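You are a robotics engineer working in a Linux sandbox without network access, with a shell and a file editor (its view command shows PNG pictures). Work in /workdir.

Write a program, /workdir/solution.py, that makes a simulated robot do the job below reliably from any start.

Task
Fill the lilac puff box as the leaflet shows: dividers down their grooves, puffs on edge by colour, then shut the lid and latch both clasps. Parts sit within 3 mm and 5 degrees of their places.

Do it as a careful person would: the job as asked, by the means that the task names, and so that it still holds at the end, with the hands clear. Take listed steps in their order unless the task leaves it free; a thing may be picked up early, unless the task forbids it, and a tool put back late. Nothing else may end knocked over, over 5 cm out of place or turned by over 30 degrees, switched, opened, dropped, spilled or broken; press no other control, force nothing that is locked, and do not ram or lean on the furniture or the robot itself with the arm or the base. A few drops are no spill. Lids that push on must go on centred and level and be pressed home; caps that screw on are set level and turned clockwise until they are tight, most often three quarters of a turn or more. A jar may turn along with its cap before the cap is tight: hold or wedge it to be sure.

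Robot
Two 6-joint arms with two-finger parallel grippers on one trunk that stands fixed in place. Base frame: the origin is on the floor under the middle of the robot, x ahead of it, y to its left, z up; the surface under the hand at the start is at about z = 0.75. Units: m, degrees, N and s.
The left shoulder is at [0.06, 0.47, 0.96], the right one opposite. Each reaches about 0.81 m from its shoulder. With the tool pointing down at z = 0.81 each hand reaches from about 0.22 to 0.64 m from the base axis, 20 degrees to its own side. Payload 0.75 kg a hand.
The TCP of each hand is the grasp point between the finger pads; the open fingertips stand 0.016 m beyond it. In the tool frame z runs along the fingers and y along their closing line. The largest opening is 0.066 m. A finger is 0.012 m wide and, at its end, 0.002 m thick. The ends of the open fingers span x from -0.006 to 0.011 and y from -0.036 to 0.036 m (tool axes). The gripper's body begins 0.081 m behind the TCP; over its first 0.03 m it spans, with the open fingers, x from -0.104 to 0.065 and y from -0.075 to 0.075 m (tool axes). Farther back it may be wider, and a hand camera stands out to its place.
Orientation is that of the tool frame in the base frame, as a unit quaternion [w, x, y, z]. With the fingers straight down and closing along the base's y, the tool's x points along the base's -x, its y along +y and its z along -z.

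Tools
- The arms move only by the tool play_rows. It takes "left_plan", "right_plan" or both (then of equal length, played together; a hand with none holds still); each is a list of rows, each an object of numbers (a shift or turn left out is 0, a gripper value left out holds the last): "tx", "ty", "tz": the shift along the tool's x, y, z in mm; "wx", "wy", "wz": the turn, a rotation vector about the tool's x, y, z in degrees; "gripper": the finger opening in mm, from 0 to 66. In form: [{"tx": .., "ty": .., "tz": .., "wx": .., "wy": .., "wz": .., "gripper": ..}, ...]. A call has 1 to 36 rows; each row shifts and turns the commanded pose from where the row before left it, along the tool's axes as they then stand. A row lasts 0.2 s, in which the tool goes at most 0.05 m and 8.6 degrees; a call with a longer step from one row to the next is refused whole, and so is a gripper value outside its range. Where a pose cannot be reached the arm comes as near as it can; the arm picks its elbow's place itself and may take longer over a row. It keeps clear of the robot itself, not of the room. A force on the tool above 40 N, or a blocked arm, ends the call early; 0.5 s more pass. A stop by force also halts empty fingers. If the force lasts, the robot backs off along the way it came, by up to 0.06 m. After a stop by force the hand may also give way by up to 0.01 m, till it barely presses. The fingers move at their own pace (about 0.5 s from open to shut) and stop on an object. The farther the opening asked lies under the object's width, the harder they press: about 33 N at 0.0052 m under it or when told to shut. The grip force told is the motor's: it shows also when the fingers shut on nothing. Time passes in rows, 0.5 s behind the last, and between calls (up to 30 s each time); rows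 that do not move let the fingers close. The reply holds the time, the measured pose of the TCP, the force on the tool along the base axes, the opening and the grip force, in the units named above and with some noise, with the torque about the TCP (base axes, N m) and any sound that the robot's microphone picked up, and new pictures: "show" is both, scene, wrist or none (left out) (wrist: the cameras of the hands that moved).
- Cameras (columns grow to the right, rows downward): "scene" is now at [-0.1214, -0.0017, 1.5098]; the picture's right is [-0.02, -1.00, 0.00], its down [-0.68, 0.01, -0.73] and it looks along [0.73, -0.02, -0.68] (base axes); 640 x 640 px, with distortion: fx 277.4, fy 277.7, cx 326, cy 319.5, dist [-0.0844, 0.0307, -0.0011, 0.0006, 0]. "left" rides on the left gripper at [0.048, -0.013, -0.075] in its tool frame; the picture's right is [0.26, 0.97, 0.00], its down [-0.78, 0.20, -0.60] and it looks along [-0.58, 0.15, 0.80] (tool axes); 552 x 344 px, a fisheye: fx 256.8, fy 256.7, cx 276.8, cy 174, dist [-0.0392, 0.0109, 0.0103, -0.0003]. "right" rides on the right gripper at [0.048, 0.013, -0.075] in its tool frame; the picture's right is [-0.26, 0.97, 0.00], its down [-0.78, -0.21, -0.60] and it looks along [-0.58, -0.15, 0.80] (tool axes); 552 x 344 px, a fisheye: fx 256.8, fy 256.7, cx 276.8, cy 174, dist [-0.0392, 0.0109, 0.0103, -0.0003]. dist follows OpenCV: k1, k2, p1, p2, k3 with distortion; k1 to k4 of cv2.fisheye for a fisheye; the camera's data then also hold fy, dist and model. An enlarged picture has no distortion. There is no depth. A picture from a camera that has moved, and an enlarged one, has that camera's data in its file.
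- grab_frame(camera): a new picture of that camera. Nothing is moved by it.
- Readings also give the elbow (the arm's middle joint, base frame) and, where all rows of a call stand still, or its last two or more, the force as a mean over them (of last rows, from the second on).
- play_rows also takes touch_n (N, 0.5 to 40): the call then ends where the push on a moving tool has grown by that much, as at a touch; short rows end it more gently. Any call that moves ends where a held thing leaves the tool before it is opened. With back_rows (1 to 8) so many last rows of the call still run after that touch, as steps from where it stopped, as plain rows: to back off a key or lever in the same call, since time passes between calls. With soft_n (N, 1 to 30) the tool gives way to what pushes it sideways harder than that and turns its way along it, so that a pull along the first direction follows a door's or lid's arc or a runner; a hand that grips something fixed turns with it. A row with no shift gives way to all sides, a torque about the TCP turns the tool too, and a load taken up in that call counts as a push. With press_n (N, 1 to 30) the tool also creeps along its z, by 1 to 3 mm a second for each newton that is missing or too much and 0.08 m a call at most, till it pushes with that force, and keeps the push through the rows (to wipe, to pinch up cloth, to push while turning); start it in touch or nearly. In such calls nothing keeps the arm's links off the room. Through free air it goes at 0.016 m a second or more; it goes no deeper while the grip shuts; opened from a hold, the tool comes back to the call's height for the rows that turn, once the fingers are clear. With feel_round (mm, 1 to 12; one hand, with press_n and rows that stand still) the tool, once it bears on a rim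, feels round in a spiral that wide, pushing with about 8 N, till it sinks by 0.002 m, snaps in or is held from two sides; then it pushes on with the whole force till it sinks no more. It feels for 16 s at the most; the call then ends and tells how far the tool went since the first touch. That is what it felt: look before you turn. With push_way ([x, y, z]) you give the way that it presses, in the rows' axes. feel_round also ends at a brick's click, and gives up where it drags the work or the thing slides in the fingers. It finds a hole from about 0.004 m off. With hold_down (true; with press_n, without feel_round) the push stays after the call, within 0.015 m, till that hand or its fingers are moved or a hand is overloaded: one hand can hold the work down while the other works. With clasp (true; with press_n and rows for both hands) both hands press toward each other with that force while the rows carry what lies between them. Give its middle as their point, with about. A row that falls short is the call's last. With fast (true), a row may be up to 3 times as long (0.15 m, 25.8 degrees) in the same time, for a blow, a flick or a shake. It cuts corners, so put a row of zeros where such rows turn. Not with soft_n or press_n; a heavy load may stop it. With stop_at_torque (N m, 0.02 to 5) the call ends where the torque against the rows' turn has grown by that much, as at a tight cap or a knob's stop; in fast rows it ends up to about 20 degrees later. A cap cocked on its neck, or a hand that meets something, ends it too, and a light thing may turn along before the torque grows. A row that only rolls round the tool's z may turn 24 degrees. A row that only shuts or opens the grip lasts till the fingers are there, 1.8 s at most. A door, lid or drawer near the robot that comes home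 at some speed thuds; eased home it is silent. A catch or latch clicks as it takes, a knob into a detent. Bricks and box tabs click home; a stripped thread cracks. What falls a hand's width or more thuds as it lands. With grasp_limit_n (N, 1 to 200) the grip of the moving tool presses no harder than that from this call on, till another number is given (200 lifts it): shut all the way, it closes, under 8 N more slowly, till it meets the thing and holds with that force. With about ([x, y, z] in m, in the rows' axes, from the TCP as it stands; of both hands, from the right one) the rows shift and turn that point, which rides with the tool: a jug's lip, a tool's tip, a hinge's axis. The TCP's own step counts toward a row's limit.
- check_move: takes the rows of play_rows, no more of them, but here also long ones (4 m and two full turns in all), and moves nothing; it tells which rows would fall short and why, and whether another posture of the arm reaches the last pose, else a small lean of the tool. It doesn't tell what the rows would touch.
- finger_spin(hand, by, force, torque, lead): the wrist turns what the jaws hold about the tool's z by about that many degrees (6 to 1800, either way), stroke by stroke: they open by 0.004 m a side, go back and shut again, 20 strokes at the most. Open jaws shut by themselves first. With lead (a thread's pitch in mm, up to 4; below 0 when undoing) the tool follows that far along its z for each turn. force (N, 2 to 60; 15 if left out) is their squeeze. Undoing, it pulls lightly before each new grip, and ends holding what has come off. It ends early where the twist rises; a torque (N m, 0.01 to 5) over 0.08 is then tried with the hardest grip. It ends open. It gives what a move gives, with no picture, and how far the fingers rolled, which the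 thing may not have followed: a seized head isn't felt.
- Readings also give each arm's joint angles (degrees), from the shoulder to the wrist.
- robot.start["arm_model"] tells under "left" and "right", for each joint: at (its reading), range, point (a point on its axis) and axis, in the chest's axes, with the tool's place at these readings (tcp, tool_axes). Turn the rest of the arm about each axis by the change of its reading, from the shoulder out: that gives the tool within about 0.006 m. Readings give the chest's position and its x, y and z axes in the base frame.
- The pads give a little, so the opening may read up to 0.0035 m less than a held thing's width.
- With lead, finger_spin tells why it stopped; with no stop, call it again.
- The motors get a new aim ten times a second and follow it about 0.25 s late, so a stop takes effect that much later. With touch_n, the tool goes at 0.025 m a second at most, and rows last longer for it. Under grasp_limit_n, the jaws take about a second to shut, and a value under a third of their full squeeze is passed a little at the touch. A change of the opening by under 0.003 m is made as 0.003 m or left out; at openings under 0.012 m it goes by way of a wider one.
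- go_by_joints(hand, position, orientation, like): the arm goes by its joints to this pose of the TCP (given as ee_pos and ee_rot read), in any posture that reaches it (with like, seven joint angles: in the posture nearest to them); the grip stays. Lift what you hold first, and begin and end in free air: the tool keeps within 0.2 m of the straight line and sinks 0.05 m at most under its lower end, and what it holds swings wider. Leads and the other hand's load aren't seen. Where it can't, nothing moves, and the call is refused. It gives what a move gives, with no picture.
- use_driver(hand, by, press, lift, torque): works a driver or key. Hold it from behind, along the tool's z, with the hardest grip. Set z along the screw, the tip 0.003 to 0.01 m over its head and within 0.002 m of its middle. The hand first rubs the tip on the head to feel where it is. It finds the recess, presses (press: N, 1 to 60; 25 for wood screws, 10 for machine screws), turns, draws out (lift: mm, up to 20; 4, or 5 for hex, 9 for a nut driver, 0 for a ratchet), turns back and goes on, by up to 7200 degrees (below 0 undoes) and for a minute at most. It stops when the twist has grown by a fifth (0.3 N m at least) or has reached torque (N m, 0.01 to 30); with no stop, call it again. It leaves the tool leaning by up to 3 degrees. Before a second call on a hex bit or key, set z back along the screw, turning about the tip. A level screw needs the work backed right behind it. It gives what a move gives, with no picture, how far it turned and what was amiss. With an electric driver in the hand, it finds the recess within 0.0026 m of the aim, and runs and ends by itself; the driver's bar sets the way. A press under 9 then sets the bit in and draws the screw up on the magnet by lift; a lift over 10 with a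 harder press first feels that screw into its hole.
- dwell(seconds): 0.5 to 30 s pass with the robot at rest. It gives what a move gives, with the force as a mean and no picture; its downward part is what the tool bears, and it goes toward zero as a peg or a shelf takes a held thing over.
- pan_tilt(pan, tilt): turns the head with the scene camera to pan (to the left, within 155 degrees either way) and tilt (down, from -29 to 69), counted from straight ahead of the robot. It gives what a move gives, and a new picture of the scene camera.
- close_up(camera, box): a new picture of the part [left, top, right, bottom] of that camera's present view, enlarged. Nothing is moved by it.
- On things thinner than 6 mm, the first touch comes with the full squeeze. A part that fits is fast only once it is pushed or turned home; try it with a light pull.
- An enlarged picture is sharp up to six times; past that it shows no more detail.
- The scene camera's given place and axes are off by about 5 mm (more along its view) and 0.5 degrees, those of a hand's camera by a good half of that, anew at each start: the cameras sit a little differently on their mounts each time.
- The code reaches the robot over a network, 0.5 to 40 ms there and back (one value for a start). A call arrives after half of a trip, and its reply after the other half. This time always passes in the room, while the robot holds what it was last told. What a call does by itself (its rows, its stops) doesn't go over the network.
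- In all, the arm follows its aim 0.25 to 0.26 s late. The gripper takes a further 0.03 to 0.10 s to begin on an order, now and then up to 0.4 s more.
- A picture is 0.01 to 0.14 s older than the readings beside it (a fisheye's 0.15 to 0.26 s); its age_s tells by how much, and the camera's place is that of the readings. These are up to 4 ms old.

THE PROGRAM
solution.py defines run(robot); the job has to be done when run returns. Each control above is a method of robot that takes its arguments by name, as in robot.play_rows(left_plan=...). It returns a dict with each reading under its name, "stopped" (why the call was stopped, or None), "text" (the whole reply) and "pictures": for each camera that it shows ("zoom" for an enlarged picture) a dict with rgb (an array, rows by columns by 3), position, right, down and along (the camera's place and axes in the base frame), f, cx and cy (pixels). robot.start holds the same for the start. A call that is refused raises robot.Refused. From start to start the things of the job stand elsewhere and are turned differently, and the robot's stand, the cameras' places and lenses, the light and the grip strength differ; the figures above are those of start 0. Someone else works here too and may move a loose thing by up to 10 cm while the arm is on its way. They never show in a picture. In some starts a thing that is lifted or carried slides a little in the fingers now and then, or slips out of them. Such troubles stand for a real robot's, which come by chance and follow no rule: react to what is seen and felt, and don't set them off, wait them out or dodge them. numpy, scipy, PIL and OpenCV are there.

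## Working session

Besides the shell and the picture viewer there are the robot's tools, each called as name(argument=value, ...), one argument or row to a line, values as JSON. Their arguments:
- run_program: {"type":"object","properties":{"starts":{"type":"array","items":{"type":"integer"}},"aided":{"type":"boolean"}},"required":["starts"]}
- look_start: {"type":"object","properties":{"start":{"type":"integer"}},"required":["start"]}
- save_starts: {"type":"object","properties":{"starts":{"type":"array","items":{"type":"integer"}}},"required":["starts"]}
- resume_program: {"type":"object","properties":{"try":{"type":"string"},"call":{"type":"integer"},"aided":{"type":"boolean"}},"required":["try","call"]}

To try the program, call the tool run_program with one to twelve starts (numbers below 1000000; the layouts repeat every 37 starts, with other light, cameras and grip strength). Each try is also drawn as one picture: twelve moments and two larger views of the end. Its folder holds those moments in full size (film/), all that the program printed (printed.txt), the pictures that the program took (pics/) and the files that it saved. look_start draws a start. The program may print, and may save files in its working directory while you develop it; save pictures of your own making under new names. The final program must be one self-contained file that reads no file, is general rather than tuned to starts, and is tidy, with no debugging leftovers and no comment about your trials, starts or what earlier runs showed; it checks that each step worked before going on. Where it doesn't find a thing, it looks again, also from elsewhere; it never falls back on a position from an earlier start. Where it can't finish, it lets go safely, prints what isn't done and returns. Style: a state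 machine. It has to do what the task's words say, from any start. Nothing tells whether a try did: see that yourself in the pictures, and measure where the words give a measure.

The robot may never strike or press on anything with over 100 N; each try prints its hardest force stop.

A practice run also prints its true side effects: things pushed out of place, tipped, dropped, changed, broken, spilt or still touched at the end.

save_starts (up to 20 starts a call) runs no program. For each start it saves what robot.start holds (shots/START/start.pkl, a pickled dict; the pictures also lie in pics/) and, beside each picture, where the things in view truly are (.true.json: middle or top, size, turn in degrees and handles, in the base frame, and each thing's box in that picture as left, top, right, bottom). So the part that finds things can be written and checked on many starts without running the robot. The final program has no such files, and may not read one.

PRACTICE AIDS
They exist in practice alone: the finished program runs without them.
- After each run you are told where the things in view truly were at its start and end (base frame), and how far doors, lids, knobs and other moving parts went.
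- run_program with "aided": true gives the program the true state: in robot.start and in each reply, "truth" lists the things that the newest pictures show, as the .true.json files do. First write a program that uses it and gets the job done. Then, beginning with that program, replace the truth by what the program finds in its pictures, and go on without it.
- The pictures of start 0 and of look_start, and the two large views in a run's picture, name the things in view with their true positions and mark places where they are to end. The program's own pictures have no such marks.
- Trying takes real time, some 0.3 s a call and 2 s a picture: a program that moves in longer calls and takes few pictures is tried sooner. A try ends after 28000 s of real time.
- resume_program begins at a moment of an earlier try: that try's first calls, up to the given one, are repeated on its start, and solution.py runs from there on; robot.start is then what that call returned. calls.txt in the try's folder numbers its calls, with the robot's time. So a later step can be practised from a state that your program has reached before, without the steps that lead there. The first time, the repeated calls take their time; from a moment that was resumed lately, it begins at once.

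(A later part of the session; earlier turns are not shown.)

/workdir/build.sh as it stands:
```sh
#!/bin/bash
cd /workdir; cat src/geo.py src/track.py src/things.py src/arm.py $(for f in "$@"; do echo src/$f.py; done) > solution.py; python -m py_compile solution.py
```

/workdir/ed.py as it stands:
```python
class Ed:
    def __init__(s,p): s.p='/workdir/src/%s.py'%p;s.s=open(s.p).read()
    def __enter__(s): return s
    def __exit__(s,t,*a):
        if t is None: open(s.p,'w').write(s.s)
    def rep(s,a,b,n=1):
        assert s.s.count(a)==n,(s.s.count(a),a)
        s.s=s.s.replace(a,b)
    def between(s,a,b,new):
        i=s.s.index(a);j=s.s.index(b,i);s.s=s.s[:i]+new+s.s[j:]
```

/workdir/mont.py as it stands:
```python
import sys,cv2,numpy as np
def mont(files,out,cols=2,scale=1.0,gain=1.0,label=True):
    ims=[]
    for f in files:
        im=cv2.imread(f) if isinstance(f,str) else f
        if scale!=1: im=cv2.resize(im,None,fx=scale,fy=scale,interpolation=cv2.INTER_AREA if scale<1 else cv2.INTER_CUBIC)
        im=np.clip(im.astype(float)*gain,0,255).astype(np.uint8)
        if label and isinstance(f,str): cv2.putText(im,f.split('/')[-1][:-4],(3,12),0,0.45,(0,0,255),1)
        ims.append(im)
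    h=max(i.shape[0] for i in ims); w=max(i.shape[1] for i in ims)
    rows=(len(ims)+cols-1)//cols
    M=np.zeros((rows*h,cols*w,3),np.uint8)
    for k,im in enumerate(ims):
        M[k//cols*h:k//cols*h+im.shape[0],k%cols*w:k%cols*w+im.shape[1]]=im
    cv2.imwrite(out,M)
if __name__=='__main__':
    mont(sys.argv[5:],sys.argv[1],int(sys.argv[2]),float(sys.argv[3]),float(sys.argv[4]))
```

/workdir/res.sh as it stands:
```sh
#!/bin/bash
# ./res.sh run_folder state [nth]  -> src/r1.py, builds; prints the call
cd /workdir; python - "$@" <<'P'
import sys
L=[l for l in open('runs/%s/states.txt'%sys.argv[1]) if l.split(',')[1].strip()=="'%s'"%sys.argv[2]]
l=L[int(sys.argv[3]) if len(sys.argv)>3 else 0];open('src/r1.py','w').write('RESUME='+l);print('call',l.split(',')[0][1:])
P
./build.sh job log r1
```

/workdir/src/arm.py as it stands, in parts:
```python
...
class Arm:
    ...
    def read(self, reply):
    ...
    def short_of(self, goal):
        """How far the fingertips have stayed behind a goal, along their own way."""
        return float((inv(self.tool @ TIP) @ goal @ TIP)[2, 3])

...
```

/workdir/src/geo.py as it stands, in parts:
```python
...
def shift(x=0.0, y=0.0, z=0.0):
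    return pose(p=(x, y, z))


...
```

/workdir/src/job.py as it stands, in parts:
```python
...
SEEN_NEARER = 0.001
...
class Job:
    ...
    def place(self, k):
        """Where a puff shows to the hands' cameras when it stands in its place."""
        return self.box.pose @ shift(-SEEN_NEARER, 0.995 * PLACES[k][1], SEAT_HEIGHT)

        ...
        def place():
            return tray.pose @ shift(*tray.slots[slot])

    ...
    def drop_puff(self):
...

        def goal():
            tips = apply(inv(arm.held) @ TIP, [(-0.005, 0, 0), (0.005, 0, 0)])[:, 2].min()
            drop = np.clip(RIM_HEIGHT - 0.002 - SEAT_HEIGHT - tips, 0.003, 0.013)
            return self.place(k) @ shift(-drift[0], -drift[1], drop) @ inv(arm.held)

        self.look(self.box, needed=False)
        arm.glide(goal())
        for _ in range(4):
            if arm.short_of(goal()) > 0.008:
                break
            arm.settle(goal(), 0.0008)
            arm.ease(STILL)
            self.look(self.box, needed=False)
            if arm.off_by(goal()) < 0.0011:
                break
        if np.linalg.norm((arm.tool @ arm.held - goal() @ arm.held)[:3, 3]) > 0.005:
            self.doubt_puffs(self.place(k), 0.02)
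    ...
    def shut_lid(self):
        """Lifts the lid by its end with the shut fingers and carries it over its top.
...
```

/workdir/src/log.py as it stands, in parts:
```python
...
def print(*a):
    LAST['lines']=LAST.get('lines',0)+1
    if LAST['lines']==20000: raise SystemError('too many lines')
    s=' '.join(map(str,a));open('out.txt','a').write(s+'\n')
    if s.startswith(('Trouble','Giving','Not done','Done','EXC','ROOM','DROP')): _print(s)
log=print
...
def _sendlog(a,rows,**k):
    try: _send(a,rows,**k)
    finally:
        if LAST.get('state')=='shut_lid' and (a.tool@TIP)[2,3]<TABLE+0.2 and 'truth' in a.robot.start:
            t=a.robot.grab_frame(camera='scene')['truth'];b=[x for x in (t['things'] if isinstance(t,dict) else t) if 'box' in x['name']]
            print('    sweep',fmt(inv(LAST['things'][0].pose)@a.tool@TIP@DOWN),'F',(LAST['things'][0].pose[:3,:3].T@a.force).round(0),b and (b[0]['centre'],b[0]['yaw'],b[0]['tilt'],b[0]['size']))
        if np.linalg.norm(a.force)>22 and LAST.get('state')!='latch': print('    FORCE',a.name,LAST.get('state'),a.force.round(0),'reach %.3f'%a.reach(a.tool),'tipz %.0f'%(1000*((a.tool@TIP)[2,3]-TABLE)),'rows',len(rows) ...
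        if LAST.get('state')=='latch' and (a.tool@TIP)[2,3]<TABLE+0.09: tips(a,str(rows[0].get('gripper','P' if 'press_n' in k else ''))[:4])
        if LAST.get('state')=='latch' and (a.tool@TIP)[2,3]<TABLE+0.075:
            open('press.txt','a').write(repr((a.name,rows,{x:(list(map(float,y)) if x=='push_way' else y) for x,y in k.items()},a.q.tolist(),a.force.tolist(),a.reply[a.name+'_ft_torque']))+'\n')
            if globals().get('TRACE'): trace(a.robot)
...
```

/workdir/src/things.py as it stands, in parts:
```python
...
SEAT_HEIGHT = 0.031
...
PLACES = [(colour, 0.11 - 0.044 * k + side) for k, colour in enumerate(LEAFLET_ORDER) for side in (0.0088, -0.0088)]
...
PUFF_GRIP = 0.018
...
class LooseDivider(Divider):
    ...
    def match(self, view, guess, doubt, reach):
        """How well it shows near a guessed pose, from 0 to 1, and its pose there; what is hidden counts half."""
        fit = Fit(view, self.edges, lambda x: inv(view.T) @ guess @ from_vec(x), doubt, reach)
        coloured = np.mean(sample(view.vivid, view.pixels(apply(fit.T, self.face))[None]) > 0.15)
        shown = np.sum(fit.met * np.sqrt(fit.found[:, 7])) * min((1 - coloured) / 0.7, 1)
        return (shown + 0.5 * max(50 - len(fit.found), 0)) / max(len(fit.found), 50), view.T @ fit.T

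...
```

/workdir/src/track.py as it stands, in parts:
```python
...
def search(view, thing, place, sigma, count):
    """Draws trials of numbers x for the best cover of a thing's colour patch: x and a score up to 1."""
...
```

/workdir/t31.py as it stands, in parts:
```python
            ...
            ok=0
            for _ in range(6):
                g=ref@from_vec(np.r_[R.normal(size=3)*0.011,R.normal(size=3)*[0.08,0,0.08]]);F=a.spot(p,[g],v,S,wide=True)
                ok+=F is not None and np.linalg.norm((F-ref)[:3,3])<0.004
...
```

```bash
cd /workdir && python t73.py 059 | cut -c1-150; grep -E "^LID|sweep|thud| box (ok|NO)" runs/059_start362/out.txt | head -19 | sed -E 's/, 0, \[0.268.*//' | cut -c1-140; ls runs/059_start362/d*.jpg | head -3
```

```text
059/362 0 l 10 box   7   0 dP  -1.1 drift    2  -3 click 63/3 64/4 62/6 62/6 62/9 62/12 62/14 62/15 62/18 60/18 59/16 59/23 57/22 55/30 z 51.2
059/362 1 r 10 box   9  10 dP  -0.1 drift   14   5 click 62/1 62/3 62/6 61/8 61/8 61/11 60/14 z 49.2
LID right (58, -46, -80) 5.676643198648631
    sweep [  -1.7 -116.8   92.9] [  0.5 -16.1   0.4] F [-12.  -6.  -1.] ([0.386, 0.131, 0.779], -63.0
    sweep [  -1.5 -117.7  125.6] [  0.2 -15.9   0.5] F [-0. -0. -5.] ([0.386, 0.131, 0.779], -63.0
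    sweep [ 28.6 -88.6 124.4] [  0.  -27.7   0.1] F [-16. -11.  -1.] ([0.386, 0.131, 0.779], -63.0
  0 r box ok  s 0.84 n 104 b 0.75 moved [ 0.3  1.2 -0. ] tip [ 29.3 -90.1 123.2] [ -0.1 -27.9   0.2]
    sweep [ 123.3 -172.   121.9] [ 22.6 -55.   41.6] F [ 3. -0.  4.] ([0.386, 0.131, 0.779], -63.0
  1 r box ok  s 0.73 n 90 b 0.70 moved [1.9 2.7 0. ] tip [ 123.9 -174.9  125.9] [ 22.7 -55.8  40.9]
    sweep [ 117.9 -156.    57.6] [ 23.2 -54.4  42.2] F [-12.  -3.   5.] ([0.386, 0.131, 0.779], -63.0
    sweep [ 119.6 -153.5   29.2] [ 23.4 -54.6  42.1] F [-11.  -3.   6.] ([0.386, 0.131, 0.779], -63.0
    sweep [ 120.2 -118.    29.3] [ 23.3 -54.6  41.9] F [-14.  -5.   6.] ([0.378, 0.14, 0.779], -61.0
    sweep [ 127.6 -115.2   46.5] [ 23.2 -54.3  42. ] F [-16.  -5.   5.] ([0.379, 0.142, 0.779], -60.0
    sweep [ 128.3 -113.8   66.4] [ 23.3 -54.6  42. ] F [18.  3. -9.] ([0.379, 0.143, 0.779], -60.0
    sweep [ 119.4 -115.7   89.9] [ 27.  -53.4  48.8] F [ 1.  0. -6.] ([0.379, 0.143, 0.779], -60.0
    sweep [ 103.7 -114.3  116.1] [ 30.6 -52.7  55.7] F [12.  3. -5.] ([0.379, 0.143, 0.779], -59.0
    sweep [  80.3 -116.   126.7] [ 34.4 -50.8  62.5] F [22.  5. -4.] ([0.379, 0.143, 0.779], -59.0
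    sweep [  59.9 -113.8  133.2] [ 37.4 -49.7  67.6] F [21.  5. -4.] ([0.379, 0.144, 0.779], -59.0
  heard thud
    sweep [  37.9 -110.8  133.1] [ 40.5 -47.9  73. ] F [14.  3. -3.] ([0.379, 0.144, 0.779], -59.0
    sweep [  19.2 -111.   124.9] [ 40.1 -48.   73. ] F [18.  4. -4.] ([0.379, 0.144, 0.779], -59.0
runs/059_start362/d000.jpg
runs/059_start362/d001.jpg
runs/059_start362/d002.jpg
```

```bash
cd /workdir && sed -n '/LATCH 0/,/click/p' runs/059_start362/out.txt | grep -E "near|click" | tail -18 | cut -c1-120; grep TRACE runs/059_start362/out.txt | uniq | sed 's/.*div/div/'; echo; sed -n '/LATCH 0/,/click/p' runs/058_start362/out.txt | grep -E "near|click" | tail -17 | awk 'NR%3==0 || NR>14' | cut -c1-120;  echo; sed -n '/LATCH 0/,/click/p' runs/058_start309/out.txt | grep -E "near|click" | head -22 | awk 'NR%2==0' | cut -c1-120
```

```text
    42.0 near [-57.6  72.6  50.5] far [-0.2 73.3 74.4] al 22.6 w 62.1 14.5 F [-3.2 12.2 28.9]
    42.0 near [-57.6  72.5  50.5] far [-0.3 73.3 74.4] al 22.6 w 62.1 14.6 F [-4.2 11.1 29.5]
    42.0 near [-57.5  72.3  50.7] far [-0.4 73.1 74.4] al 22.6 w 61.8 17.7 F [-3.2 11.2 28.3]
    42.0 near [-57.5  71.9  50.5] far [-1.8 72.2 74.3] al 23.1 w 60.5 17.7 F [-4.4  9.6 28.8]
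    42.0 near [-57.5  72.   50.5] far [-3.  72.1 74.3] al 23.6 w 59.4 16.2 F [-4.2  6.8 30. ]
    42.0 near [-57.2  71.9  50.7] far [-3.2 72.  74.3] al 23.6 w 58.9 22.7 F [-4.8  7.3 29. ]
    42.0 near [-56.5  71.4  50.6] far [-4.4 71.6 74.1] al 24.3 w 57.2 21.8 F [-6.1  6.5 31. ]
  heard click
     near [-65.5 -77.9  75.9] far [ -6.7 -78.4  94.9] al 17.9 w 61.8 0.1 F [-8.1 -5.8  1.1]
     near [-67.3 -76.8  76.4] far [ -8.6 -76.8  95.5] al 18.0 w 61.8 0.1 F [14.8  9.3 -2.6]
     near [-62.  -77.7  55.2] far [ -3.1 -77.6  74.1] al 17.8 w 61.8 0.1 F [-14.6  -7.6   2. ]
    P near [-46.2 -71.6  49.5] far [ 11.4 -72.4  73.4] al 22.5 w 62.4 1.3 F [-4.2 -1.  16.3]
    42.0 near [-45.3 -71.5  49.5] far [ 11.7 -72.2  73.4] al 22.7 w 61.8 3.0 F [-9.9 -3.9 25.7]
    42.0 near [-44.7 -71.3  49.6] far [ 12.  -72.1  73.5] al 22.9 w 61.6 5.7 F [-3.4 -0.  25.3]
    42.0 near [-43.9 -71.1  49.3] far [ 12.5 -71.9  73.4] al 23.1 w 61.3 7.6 F [-4.9 -1.3 25.3]
    42.0 near [-43.6 -71.1  49.3] far [ 12.5 -71.9  73.3] al 23.2 w 61.0 8.0 F [-5.3 -1.1 25.1]
    42.0 near [-43.4 -71.1  49.3] far [ 12.6 -72.   73.3] al 23.2 w 61.0 11.0 F [-9.5 -4.  23.6]
  heard click
div 0.4 puffs -0 -1 -1 -0 1 2 0 2 0 0 mean 0.4
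div 0.1 puffs -1 -1 -1 -0 0 1 -0 1 0 0 mean -0.0
div 0.2 puffs -2 -3 -2 -2 -1 -0 -1 1 -1 -0 mean -1.0
div 0.4 puffs -3 -3 -1 -1 -0 -0 -0 1 -1 -1 mean -0.9
div 0.4 puffs -3 -3 -1 -1 -0 -0 -0 1 -1 -1 mean -0.9

    52.1 near [-52.7  66.7  50.3] far [ 3.2 67.1 74.3] al 23.2 w 60.8 22.8 F [-1.9  3.9 26.6]
     near [-53.9  69.3  50.6] far [ 2.3 68.8 74.3] al 22.9 w 61.0 3.9 F [ 1.9 -2.8  8.5]
     near [-67.2 -80.4  75.2] far [ -8.5 -80.5  94.5] al 18.2 w 61.8 0.0 F [-11.1  -7.4   0.9]
    P near [-47.1 -70.8  49.8] far [ 10.6 -71.5  73.7] al 22.4 w 62.4 1.8 F [-2.9 -0.2 16. ]
    57.4 near [-43.7 -70.2  49.7] far [ 12.1 -71.   73.8] al 23.3 w 60.8 6.2 F [-2.7  0.1 23.5]
    56.9 near [-43.6 -70.3  49.7] far [ 12.2 -71.   73.8] al 23.4 w 60.8 6.4 F [-2.6  0.2 23. ]
  heard click

     near [-62.1  74.   56. ] far [-3.4 74.4 75. ] al 17.9 w 61.7 0.0 F [-6.3 -8.8  3.1]
    60.4 near [-56.1  84.7  52.4] far [ 2.7 84.4 74.6] al 20.7 w 62.8 3.4 F [-3.8 -4.  24.5]
    59.4 near [-55.4  84.9  52. ] far [ 3.  84.5 74.5] al 21.1 w 62.6 8.1 F [-4.2 -4.7 22.4]
    58.2 near [-55.3  85.1  52. ] far [ 3.1 84.7 74.6] al 21.1 w 62.6 8.7 F [-5.2 -5.3 24. ]
    57.2 near [-55.2  85.3  52.4] far [ 3.2 84.9 74.9] al 21.1 w 62.6 12.7 F [-5.5 -6.6 22.2]
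    56.2 near [-54.9  85.3  52.4] far [ 3.3 85.  75. ] al 21.2 w 62.5 15.7 F [-2.8 -0.6 22.7]
    54.9 near [-54.5  85.6  52.5] far [ 3.2 85.2 74.9] al 21.2 w 61.9 18.3 F [-2.  -0.9 22.9]
    53.5 near [-54.4  85.6  52.5] far [ 3.3 85.3 74.9] al 21.2 w 61.9 18.5 F [-4.  -2.7 22.3]
     near [-54.7  85.7  52. ] far [ 3.3 85.3 74.5] al 21.2 w 62.3 7.6 F [-3.  -1.3 23.1]
     near [-55.3  85.3  52. ] far [ 3.5 85.2 74.6] al 21.1 w 63.0 4.6 F [-3.2 -1.  13.6]
     near [-57.4  80.   54.5] far [ 1.2 80.4 75.3] al 19.5 w 62.1 1.3 F [-2.6 -4.   4.5]
```

```bash
cd /workdir && cat > t76.py <<'E'
import glob,re,sys,numpy as np
np.set_printoptions(precision=2,suppress=True,linewidth=150)
D=[];S=[];pre=[];A=[]
for f in sorted(sum([glob.glob('runs/%s_*/out.txt'%a) for a in sys.argv[1:]],[])):
    t=open(f).read()
    if 'Done: the box' not in t or 'n 15 worst' not in t: continue
    d={int(m[1]):(float(m[2]),float(m[3])) for m in re.finditer(r'TRUE P(\d+) \[ *(\S+) +(\S+)',t)}
    s={int(m[2]):(float(m[3]),float(m[4]),m[1]=='left') for m in re.finditer(r'SEEN (\w+) (\d+) \[ *(\S+) +(\S+)',t)}
    p=re.search(r'TRACE shut_lid.*div (\S+) puffs (.*) mean',t)
    if len(d)==10 and len(s)==12 and p and len(p[2].split())==10:
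        D.append([d[k] for k in range(10)]);S.append([s[k] for k in range(10)]);pre.append(np.array(p[2].split(),float)-float(p[1])+0.2)
D,S,pre=map(np.array,(D,S,pre));print(len(D),'runs')
print('final x mean',D[...,0].mean(0),'\n        std ',D[...,0].std(0),'\n        min ',D[...,0].min(0),'\n        max ',D[...,0].max(0))
print('final y mean',D[...,1].mean(0),'\n        std ',D[...,1].std(0))
print('seen  x mean',S[...,0].mean(0),'\nseen  y mean',S[...,1].mean(0),'\nleft share  ',S[...,2].mean(0))
print('pre   x mean',pre.mean(0),'\npre-seen x  ',(pre-S[...,0]).mean(0),'\n        std ',(pre-S[...,0]).std(0),'\nfinal-seen y',(D[...,1]-S[...,1]).mean(0),'\n        std ',(D[...,1]-S[...,1]).std(0))
for L in (1,0):
    m=S[...,2]==L;print('left' if L else 'right','pre-seen x',np.array([(pre-S[...,0])[m[:,k],k].mean() if m[:,k].sum()>2 else np.nan for k in range(10)]),'y',np.array([(D[...,1]-S[...,1])[m[:,k],k].mean() if m[:,k].sum()>2 else np.nan for k in range(10)]))
E
python t76.py 042 049 052 053 055 058; grep -n "^PLACES" -A3 src/things.py
```

```text
36 runs
final x mean [-0.46 -0.79 -0.08 -0.36  0.39  0.41 -0.21  0.19 -0.2  -0.39] 
        std  [1.05 0.84 0.89 0.88 0.77 0.84 0.98 0.96 1.   0.97] 
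        min  [-2.6 -2.8 -2.3 -2.6 -0.9 -1.5 -2.2 -1.9 -2.1 -3.1] 
        max  [2.3 0.9 1.7 2.1 1.8 2.4 2.6 1.9 1.8 2. ]
final y mean [-0.37 -0.13  0.23  0.37  0.36 -0.11 -0.11 -0.48 -0.3  -0.29] 
        std  [0.89 0.87 0.79 0.78 0.66 0.66 0.61 0.83 1.02 0.95]
seen  x mean [-0.35 -0.69  0.23 -0.13  0.67  0.46  0.03  0.44  0.01 -0.21] 
seen  y mean [-0.06  0.08  0.06  0.16  0.22 -0.29  0.13 -0.42 -0.06 -0.  ] 
left share   [1.   1.   0.97 0.97 0.83 0.83 0.81 0.81 0.31 0.31]
pre   x mean [-0.04 -0.45  0.19  0.07  0.63  0.66 -0.01  0.55  0.32  0.02] 
pre-seen x   [ 0.31  0.23 -0.04  0.2  -0.04  0.19 -0.03  0.11  0.32  0.23] 
        std  [0.7  0.67 0.61 0.55 0.47 0.6  0.79 0.66 0.62 0.69] 
final-seen y [-0.31 -0.21  0.17  0.2   0.13  0.18 -0.24 -0.06 -0.24 -0.28] 
        std  [0.7  0.63 0.54 0.48 0.53 0.4  0.48 0.52 0.75 0.76]
left pre-seen x [ 0.31  0.23 -0.05  0.18 -0.04  0.23 -0.2  -0.05 -0.07  0.14] y [-0.31 -0.21  0.17  0.2   0.1   0.15 -0.28 -0.13 -0.42 -0.65]
right pre-seen x [  nan   nan   nan   nan -0.03  0.03  0.64  0.76  0.49  0.28] y [  nan   nan   nan   nan  0.28  0.32 -0.09  0.24 -0.16 -0.12]
17:PLACES = [(colour, 0.11 - 0.044 * k + side) for k, colour in enumerate(LEAFLET_ORDER) for side in (0.0088, -0.0088)]
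18-HINGE = shift(0.053, 0, 0.0582)
19-WIDE = 0.03
20-DIVIDER_GRIP = 0.009
```

```bash
cd /workdir && python - <<'E'
from ed import Ed
with Ed('job') as e:
    e.rep('''        """Where a puff shows to the hands' cameras when it stands in its place."""
        return self.box.pose @ shift(-SEEN_NEARER, 0.995 * PLACES[k][1], SEAT_HEIGHT)
''','''        """Where a puff shows to the hands' cameras when it stands in its place.
        The outer ones go a little farther in, since a clasp's snap jolts the box on under them."""
        y = PLACES[k][1]
        return self.box.pose @ shift(JOLT * (y / PLACES[0][1]) ** 2 - SEEN_NEARER, 0.995 * y, SEAT_HEIGHT)
''')
    e.rep("SEEN_NEARER = 0.001\n","SEEN_NEARER = 0.001\nJOLT = 0.0007\n")
E
grep -c "shut on no .* puff in the hand-over" runs/0[45]*/out.txt | grep -v ":0"; f=$(grep -l "shut on no purple puff in the hand-over" runs/05*/out.txt | tail -1); echo $f; grep -B8 -m2 "shut on no purple puff in the hand-over" $f | cut -c1-150
```

```text
runs/052_start7/out.txt:3
runs/052_start7/out.txt
    stray [-0.3 54.2 31. ] [-2.3  3.  -0.9] [ 0.01  1.   -0.04]
    reached [-0.7  1.4 -0.8] [-0.2 -0.2 -0. ]
    width 0.0447
  173    spot purple puff s 0.80 n 57 [ 0.2 -4.8  2.2] [0.3 0.1 0.3]
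STATE pass_puff call 733 t 1079 goal 3
  174    held ok s 0.80 n 57 by [ 0.1 -0.4 -0.5] [ 0.1  0.  -0.1] at [  0.2  56.7 126.8] [-2.3  0.   0.3]
  175    spot purple puff s 0.79 n 53 [ 6.4  5.4 -8.3] [ 0.6  0.  -0.7]
  176    spot purple puff s 0.86 n 57 [0.3 0.6 1.9] [-0.7 -0.  -0. ]
Trouble: the fingers shut on no purple puff in the hand-over
--
    stray [-1.6 74.9 31. ] [ -15.    -1.6 -178.6] [ 0.02 -1.    0.02]
    reached [-0.5 -0.7 -0.7] [0.  0.1 0.1]
    width 0.0451
  245    spot purple puff s 0.70 n 51 [-0.1  0.7  1.5] [-0.2  0.   1.6]
STATE pass_puff call 1041 t 1535 goal 2
  246    held ok s 0.71 n 52 by [-0.  -0.1 -0.2] [-0.   0.   0.2] at [ -4.3  75.7 124.2] [178.8  -1.8   4.7]
  247    spot purple puff s 0.87 n 47 [ 4.7 -1.3  2.6] [ 1.  -0.  -0.9]
  248    spot purple puff s 0.89 n 48 [ 2.1 -0.1  0.9] [ 0.2 -0.  -0.3]
Trouble: the fingers shut on no purple puff in the hand-over
```

```bash
cd /workdir && grep -A14 -m1 "shut on no purple puff in the hand-over" runs/052_start7/out.txt | grep -v survey | cut -c1-150; grep -n "class Puff" -A22 src/things.py | cut -c1-140; grep -n "def regrip" -A8 src/things.py; R=runs/052_start7; python mont.py v/m.jpg 3 0.6 1.0 $R/d176.jpg $R/d180.jpg $R/d248.jpg
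```

```text
Trouble: the fingers shut on no purple puff in the hand-over
STATE regroup call 743 t 1099 goal 3
STATE pass_puff call 751 t 1115 goal 3
  177    held ok s 0.92 n 49 by [-0.1  0.1  0.3] [15.3 -0.  -0.4] at [-270.9  552.4  255.8] [ 15.3  20.1 100.7]
  178    spot purple puff s 0.84 n 48 [ 2.6  1.3 -1.9] [ 0.5  0.  -2. ]
  179    spot purple puff s 0.84 n 47 [-0.5  0.   0.3] [-0.2  0.  -0.5]
  180    held ok s 0.69 n 52 by [ 0.1  0.2 -1. ] [-0.1 -0.  -0.8] at [-139.2  127.2  250.4] [70.2 49.4 42. ]
STATE check_puffs call 764 t 1146 goal 3
  181 l box ok  s 0.84 n 68 moved [ 1.2 -1.5 -0.1] tip [ -5.8 120.8 123.1] [ 1.1 -2.9  0. ]
  181    spot brown puff s 0.87 n 67 [ 0.3  1.  -0.4] [ 1.1  0.  -0. ]
SEEN left 0 [-0.6 -0.1  0. ] [ 0.5 -0.  -0.2]
235:class Puff:
236-    """A foam disc whose axis is y; a grip makes it thinner, or narrower along its x."""
237-    thinnest, thickest, narrow, squash = 0.005, 0.018, 1.0, 0.97
238-    play = later_play = np.r_[0.002, 0.0007, 0.002, np.radians([1.5, 0.01, 1.5]), 0.1]
239-    stances = [turn('z', yaw) @ turn('x', lean) for lean, step in ((0, 30), (30, 45), (60, 72), (90, 360))
240-               for yaw in range(0, 360 if lean else 180, step)]
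241-
242-    def __init__(self, colour):
243-        self.colour, self.name, self.covering = colour, colour + ' puff', None
244-
245-    def uncovered(self, rows, eye):
246-        """Leaves out the points that the covering fingers hide."""
247-        if self.covering is None:
248-            return rows
249-        held, opening = self.covering
250-        return rows[~behind_fingers(apply(held, rows[:, :3]), apply(held, eye), opening)]
251-
252-    def likeness(self, view):
253-        if self.colour not in view.likenesses:
254-            want = np.float32(PUFF_TINTS[self.colour])
255-            size = np.linalg.norm(want)
256-            along, across = view.hue @ want / size, view.hue @ (want[::-1] * np.float32([1, -1])) / size
257-            view.likenesses[self.colour] = (np.minimum(along, size) - np.minimum(np.abs(across), 0.5)) / size
136:    def regrip(u, tilt):
137-        """A way for another hand to take it, picked by three numbers u between -1 and 1:
138-        a turn of its frame, and the tool's pose."""
139-        spin = turn('y', 180 * (u[1] > 0)) @ turn('z', 180 * (u[2] > 0))
140-        return spin, hand_at(spin @ shift(0.012 * u[0], 0, DIVIDER_GRIP), tilt)
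141-
142-
143-class LooseDivider(Divider):
144-    """A divider as it shows from any side, to be found and taken up again."""
--
326:    def regrip(u, tilt):
327-        """As for a divider; the other hand comes square to the fingers that hold its rim."""
328-        spin = turn('y', 20 * u[0] + 180 * (u[1] > 0)) @ turn('z', 180 * (u[2] > 0))
329-        return spin, hand_at(spin @ shift(z=PUFF_GRIP - 0.002), tilt)
330-
331-    def ribbon(self, view, T):
332-        """The angle about the axis at which the ribbon breaks the dark band, or None."""
333-        eye = inv(T)[:3, 3]
334-        angles = np.degrees(np.arctan2(eye[0], eye[2])) + np.arange(-52, 45, 0.5)
```

View /workdir/v/m.jpg

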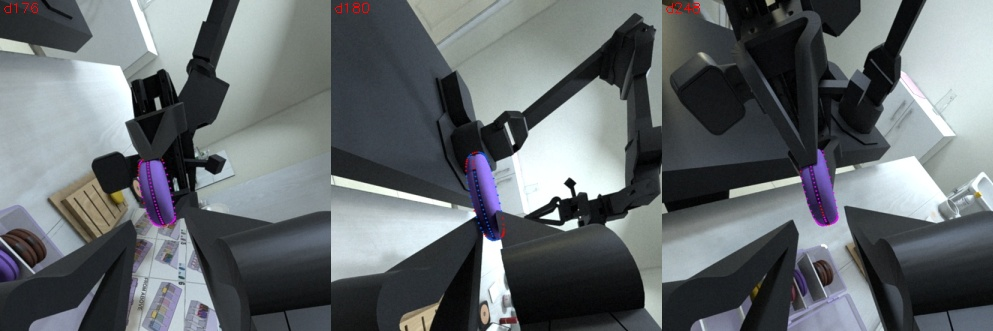

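```bash
cd /workdir && cat > t77.py <<'E'
import glob,re,numpy as np
for f in sorted(glob.glob('runs/0[345]*/out.txt')):
    if f<'runs/038': continue
    L=open(f).read().split('\n');rim=False
    for i,l in enumerate(L):
        m=re.match(r'    width (\S+)',l)
        if m: rim=float(m[1])>0.03 and float(m[1]) 
        if l.startswith('STATE pass_puff') and rim:
            seg=[];j=i+1
            while j<len(L) and not L[j].startswith('STATE'): seg.append(L[j]);j+=1
            sp=[s for s in seg if ' spot ' in s];miss=any('shut on no' in s for s in seg);tr=any(s.startswith('Trouble') for s in seg)
            if len(sp)<2: continue
            k=i+1+seg.index(sp[-1]);H=[re.search(r'held (\S+).*by \[ *(\S+) +(\S+) +(\S+?) *\]',s) for s in L[k:k+22] if ' held ' in s][:3]
            print(f[5:-8].replace('_start','/'),sp[0].split()[2],'w %.0f'%(1000*rim),'2nd',re.search(r'\[.*?\]',sp[-1])[0] if '[' in sp[-1] else None,'MISS' if miss else 'T' if tr else 'dz '+' '.join(h[4] if h[1]=='ok' else 'NO' for h in H))
            if not tr: rim=False
E
python t77.py
```

```text
052/0 pink w 43 2nd [ 0.3 -0.3 -0.1] dz -2. -0.2 -0.3
052/0 pink w 44 2nd [ 1.2 -0.4  0.8] dz -2. -0.6 0.4
052/0 purple w 44 2nd [ 0.2 -1.4 -0. ] dz -1.4 0.3 0.5
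052/13 green w 45 2nd [-0.  -1.6 -0.5] dz 2.1 -0.4 -0.3
052/19 brown w 45 2nd [-0.9 -0.1  7.1] dz 2.1 -4.8 1.
052/7 yellow w 45 2nd [ 0.6 -0.3  1.3] dz -0.2 0.4 -1.4
052/7 purple w 45 2nd [0.3 0.6 1.9] MISS
052/7 purple w 45 2nd [-0.5  0.   0.3] dz -1. -0.5 0.4
052/7 yellow w 45 2nd [-0.9  1.4 -1.6] dz -0.6 -0.2 1.1
052/7 purple w 45 2nd [ 2.1 -0.1  0.9] MISS
052/7 purple w 45 2nd [-2.8  0.6  1.4] MISS
052/7 purple w 45 2nd [-2.1 -0.   1.5] dz -1.2 0.6 -0.1
052/7 purple w 46 2nd [ 0.6 -0.1 -2.5] dz 0.4 1. 0.1
052/7 yellow w 46 2nd [-2.7 -2.7 -1.9] dz 2.4 -0.1 -0.4
053/0 green w 43 2nd [-0.6 -0.8 -0.3] dz 0.3 -0.8 -0.7
053/0 green w 45 2nd [ 0.2 -0.6  1.8] dz -0.1 -0.3 -0.1
058/215 blue w 44 2nd [ 0.  -0.3 -0.4] dz -4.1 -1.5 0.8
058/215 blue w 45 2nd [-0.1 -0.1 -1.1] dz -1.2 -1.2 0.4
```

```bash
cd /workdir && python - <<'E'
for l in open('runs/052_start7/states.txt'):
    n,name,d=eval(l)
    if name=='regroup': print(n,{k:(a['width'],a['squeeze'],bool(a['part'])) for k,a in d['armstate'].items()})
E
grep -n "^Trouble" runs/052_start7/out.txt | cut -c1-90; grep -c . runs/058_start215/out.txt; grep -E "no room|CORRECT|STATE (pick|find|lay)" runs/058_start215/out.txt | cut -c1-90
```

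```text
304 {'left': (0.0169, 0.1, False), 'right': (0.0272, 0.0, False)}
360 {'left': (0.0169, 0.0, False), 'right': (0.0272, 0.0, False)}
648 {'left': (0.0169, 0.1, False), 'right': (0.0169, 0.0, False)}
711 {'left': (0.026, 0.0, False), 'right': (0.0169, 0.0, False)}
189:Trouble: the brown puff does not show in its slot
233:Trouble: the purple puff does not show in its slot
426:Trouble: the yellow puff leaves the fingers no room
473:Trouble: the purple puff leaves the fingers no room
494:Trouble: the fingers shut on no purple puff in the hand-over
549:Trouble: the yellow puff leaves the fingers no room
690:Trouble: the purple puff leaves the fingers no room
711:Trouble: the fingers shut on no purple puff in the hand-over
721:Trouble: the fingers shut on no purple puff in the hand-over
777:Trouble: the purple puff leaves the fingers no room
828:Trouble: the left arm cannot reach [ 0.42 -0.04  0.89]
707
CORRECT 4 [1.7 0.5 0. ] [0.3 0.  0.2] False
CORRECT 10 [-0.9  1.3  0. ] [0.7 0.  0.5] False
CORRECT 11 [-1.8 -2.1  0. ] [0.9 0.  0.7] False
    no room False 0.0
CORRECT 11 [-1.4 -2.8  0. ] [-0.4  0.   0.1] True
STATE pick_puff call 652 t 912 goal 10
CORRECT 11 [3.2 1.3 0. ] [ 0.  -0.   0.6] False
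CORRECT 10 [0.2 2.1 0. ] [2.3 0.  0.4] False
CORRECT 11 [-2.1 -0.9  0. ] [ 2.2  0.  -0.1] False
    no room False 0.0
CORRECT 11 [-1.9 -2.1  0. ] [-0.4  0.  -0.3] True
STATE pick_puff call 791 t 1110 goal 10
CORRECT 11 [-4.8  1.2  0. ] [ 0. -0. -0.] FalseTraceback (most recent call last):
  File "<stdin>", line 2, in <module>
  File "<string>", line 1
    (743, 'regroup', {'box': ('obj', 'Box', {'pose': ('nd', [[0.975807, 0.218634, 0.0, 0.395321], [-0.218634, 0.975807, 0.0, -0.048569], [0.0, 0.0, 1.0, 0.75], [0.0, 0.0, 0.0, 1.0]]), 'home': ('nd', [[0.97194, 0.235229, 0.0, 0.408044], [-0.235229, 0.97194, 0.0, -0.04482], [0.0, 0.0, 1.0, 0.75], [0.0, 0.0, 0.0, 1.0]]), 'seen': True, 'lid': 180.0, 'dividers': {0, 1, 2, 3, 4}, 'puffs': {0: ('nd', [[0.999996, 0.00295, 1.6e-05, -0.000561], [-0.00295, 0.999934, 0.011126, -0.001012], [1.6e-05, -0.011126, 0.999938, 0.0], [0.0, 0.0, 0.0, 1.0]]), 1: ('nd', [[0.999985, -0.005477, -2.7e-05, -0.000227], [0.005477, 0.999922, 0.011202, -0.000237], [-3.4e-05, -0.011202, 0.999937, 0.0], [0.0, 0.0, 0.0, 1.0]]), 2: ('nd', [[0.999831, 0.018357, 0.000219, 0.001267], [-0.018359, 0.999764, 0.011621, -5e-05], [-5e-06, -0.011623, 0.999932, 0.0], [0.0, 0.0, 0.0, 1.0]]), 4: ('nd', [[0.999967, -0.008063, 1.8e-05, -0.000272], [0.008062, 0.999844, 0.015729, -0.001664], [-0.000145, -0.015729, 0.999876, 0.0], [0.0, 0.0, 0.0, 1.0]]), 5: ('nd', [[0.999934, -0.011528, -0.000104, 0.000236], [0.011528, 0.999772, 0.017961, -0.000909], [-0.000103, -0.017961, 0.999839, 0.0], [0.0, 0.0, 0.0, 1.0]]), 7: ('nd', [[0.997992, 0.06327, -0.003107, 0.004346], [-0.063299, 0.994151, -0.087505, 0.003313], [-0.002448, 0.087526, 0.996159, 0.0], [0.0, 0.0, 0.0, 1.0]])}, 'latched': set()}), 'rack': ('obj', 'Rack', {'pose': ('nd', [[0.995572, 0.094, 0.0, 0.484709], [-0.094, 0.995572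, 0.0, 0.282309], [0.0, 0.0, 1.0, 0.75], [0.0, 0.0, 0.0, 1.0]]), 'seen': True, 'full': set(), 'home': ('nd', [[0.995651, 0.093162, 0.0, 0.479816], [-0.093162, 0.995651, 0.0, 0.291633], [0.0, 0.0, 1.0, 0.75], [0.0, 0.0, 0.0, 1.0]])}), 'tray': ('obj', 'Tray', {'pose': ('nd', [[0.998514, 0.054497, 0.0, 0.410698], [-0.054497, 0.998514, 0.0, -0.338743], [0.0, 0.0, 1.0, 0.75], [0.0, 0.0, 0.0, 1.0]]), 'seen': True, 'full': {1, 3, 6, 8}, 'home': ('nd', [[0.998989, 0.044948, 0.0, 0.417955], [-0.044948, 0.998989, 0.0, -0.326622], [0.0, 0.0, 1.0, 0.75], [0.0, 0.0, 0.0, 1.0]]), 'colours': ['pink', 'green', 'purple', 'blue', 'brown', 'yellow', 'green', 'pink', 'blue', 'purple', 'yellow', 'brown']}), 'goal': 3, 'strays': [('obj', 'Strayed', {'part': ('obj', 'Puff', {'colour': 'yellow', 'name': 'yellow puff', 'covering': None}), 'place': ('nd', [[0.995259, 0.096286, -0.01372, 0.495502], [-0.096308, 0.995351, -0.000971, 0.35824], [0.013563, 0.002288, 0.999905, 0.801648], [0.0, 0.0, 0.0, 1.0]]), 'laid': True, 'searched': []})], 'doubts': {0, 1, 2, 4, 5, 7}, 'surveyed': False, 'attempts': ('counter', {'setting in divider 1': 4, 'setting in divider 4': 1, 'setting in divider 3': 1, 'setting in divider 2': 1, 'setting in divider 0': 1, 'room': 1, 'handing over a puff': 5, 'trouble': 5, 'fetching back a brown puff': 1, 'fetching back a purple puff': 2, 'setting puff 4': 2, 'setting puff 6': 1, 'no room for puff 6': 1, 'fetching back a yellow puff': 1, 'setting puff 3': 1, 'no room for puff 3': 1}), 'armstate': {'left': {'name': 'left', 'mount': ('nd', [[0.254019, -0.775954, -0.577382, 0.044712], [0.967198, 0.202769, 0.153014, -0.013839], [-0.001657, -0.597311, 0.802008, -0.072518], [0.0, 0.0, 0.0, 1.0]]), 'base': ('nd', [[1.0, 0.0, 0.0, 0.005484], [0.0, 1.0, 0.0, 0.010873], [0.0, 0.0, 1.0, 0.0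], [0.0, 0.0, 0.0, 1.0]]), 'offset': ('nd', [-0.000421, 0.000453, -0.00141, -0.069307, -0.053445, 0.005254]), 'offsets': {'box': ('nd', [-0.000421, 0.000453, -0.00141, -0.069307, -0.053445, 0.005254]), 'rack': ('nd', [0.001653, -0.001546, -0.001382, -0.068933, -0.033346, -0.007065])}, 'clicks': 0, 'cast': ('nd', [112.35667419433594, 118.9560775756836, 119.115966796875]), 'part': ('obj', 'Puff', {'colour': 'purple', 'name': 'purple puff', 'covering': (array([[ 0.  ,  0.96, -0.12,  0.  ],
                                                                                                                                                                                                                                                                                                                                                                                                                                                                                                                                                                                                                                                                                                                                                                                                                                                                                                                                                                                                                                                                                                                                                                                                                                                                                                                                                                                                                                                                                                                                                                                                                                                                                                                                                                                                                                                                                                                                                                                    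                                                                                                                                                                                                                                                                                                                                                                                                                                                                                                                                                                                                                                                                                                                                                                                                                                                                                                                                                                                                                                                                                                                                                                                                                                                                                                                                                                                                                                                                                                                                                                                                                                                                                                                                                                                                                                                                              ^
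SyntaxError: '[' was never closed
```

```bash
cd /workdir && python - <<'E'
import re
t=open('runs/052_start7/states.txt').read()
for m in re.finditer(r"\n\((\d+), 'regroup'",t):
    s=t[m.start():m.start()+14000];print(m[1],re.findall(r"'width': ([\d.]+), 'squeeze': ([\d.]+)",s)[:2])
E
sed -n '/STATE drop_puff.*goal 10/,/STATE pick_puff/p' runs/058_start215/out.txt | head -75 | grep -E "^AT|SEEN|CORRECT|down|no room|ribbon" | cut -c1-90
```

```text
304 [('0.0169', '0.1'), ('0.0272', '0.0')]
360 [('0.0169', '0.0'), ('0.0272', '0.0')]
648 [('0.0169', '0.1'), ('0.0169', '0.0')]
711 [('0.026', '0.0'), ('0.0169', '0.0')]
743 [('0.0447', '5.7'), ('0.0', '21.1')]
809 [('0.0304', '0.1'), ('0.0169', '0.0')]
1020 [('0.0302', '0.1'), ('0.0169', '0.0')]
1051 [('0.0451', '5.1'), ('0.0', '20.5')]
1072 [('0.0451', '5.2'), ('0.0', '21.1')]
1134 [('0.0301', '0.1'), ('0.0167', '0.0')]
1194 [('0.0092', '26.4'), ('0.0302', '0.1')]
AT right 10 [-0.2  0.2  7.5] [ 0.1 -0.  -0. ]
SEEN right 10 [-1.   1.1  0. ] [ 0.2 -0.   0.7]
    ribbon None
AT right 11 [-0.4 -1.5  7.6] [ 0.   0.3 -0.1]
SEEN right 10 [-0.9  1.3  0. ] [0.7 0.  0.5]
SEEN right 11 [-2.2 -2.5  0. ] [ 0.4 -0.   0.7]
CORRECT 10 [-0.9  1.3  0. ] [0.7 0.  0.5] False
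    down [-1.5 -2.1 18.4] [-0.1 -3.8 -0.1]
AT right 10 [ 0.1 -0.4  5.6] [ 0.7  0.3 -0.4]
SEEN right 10 [-0.2 -0.6  0. ] [ 1.1 -0.  -0. ]
SEEN right 11 [-1.8 -2.1  0. ] [0.9 0.  0.7]
CORRECT 11 [-1.8 -2.1  0. ] [0.9 0.  0.7] False
    down [-1.4  0.9 20.5] [-0.1 -3.9 -0.1]
    no room False 0.0
SEEN right 10 [0.2 1.1 0. ] [-0.1 -0.   0.6]
SEEN right 11 [-1.4 -2.8  0. ] [-0.4  0.   0.1]
CORRECT 11 [-1.4 -2.8  0. ] [-0.4  0.   0.1] True
AT right 10 [-0.4 -0.4  4.5] [-0.2  0.   0.1]
```

```bash
cd /workdir && python - <<'E'
from ed import Ed
with Ed('things') as e:
    e.rep("shift(z=PUFF_GRIP - 0.002), tilt)","shift(z=PUFF_GRIP - 0.004), tilt)")
with Ed('job') as e:
    e.rep('''        for _ in range(4):
            if arm.short_of(goal()) > 0.008:''','''        for _ in range(6):
            if arm.short_of(goal()) > 0.008:''')
s=open('src/log.py').read().replace("if LAST.get('state')=='shut_lid' and","if globals().get('TRACE') and LAST.get('state')=='shut_lid' and");open('src/log.py','w').write(s)
E
./build.sh job log && cp -r src old/src_060
```

```text
(no output)
```

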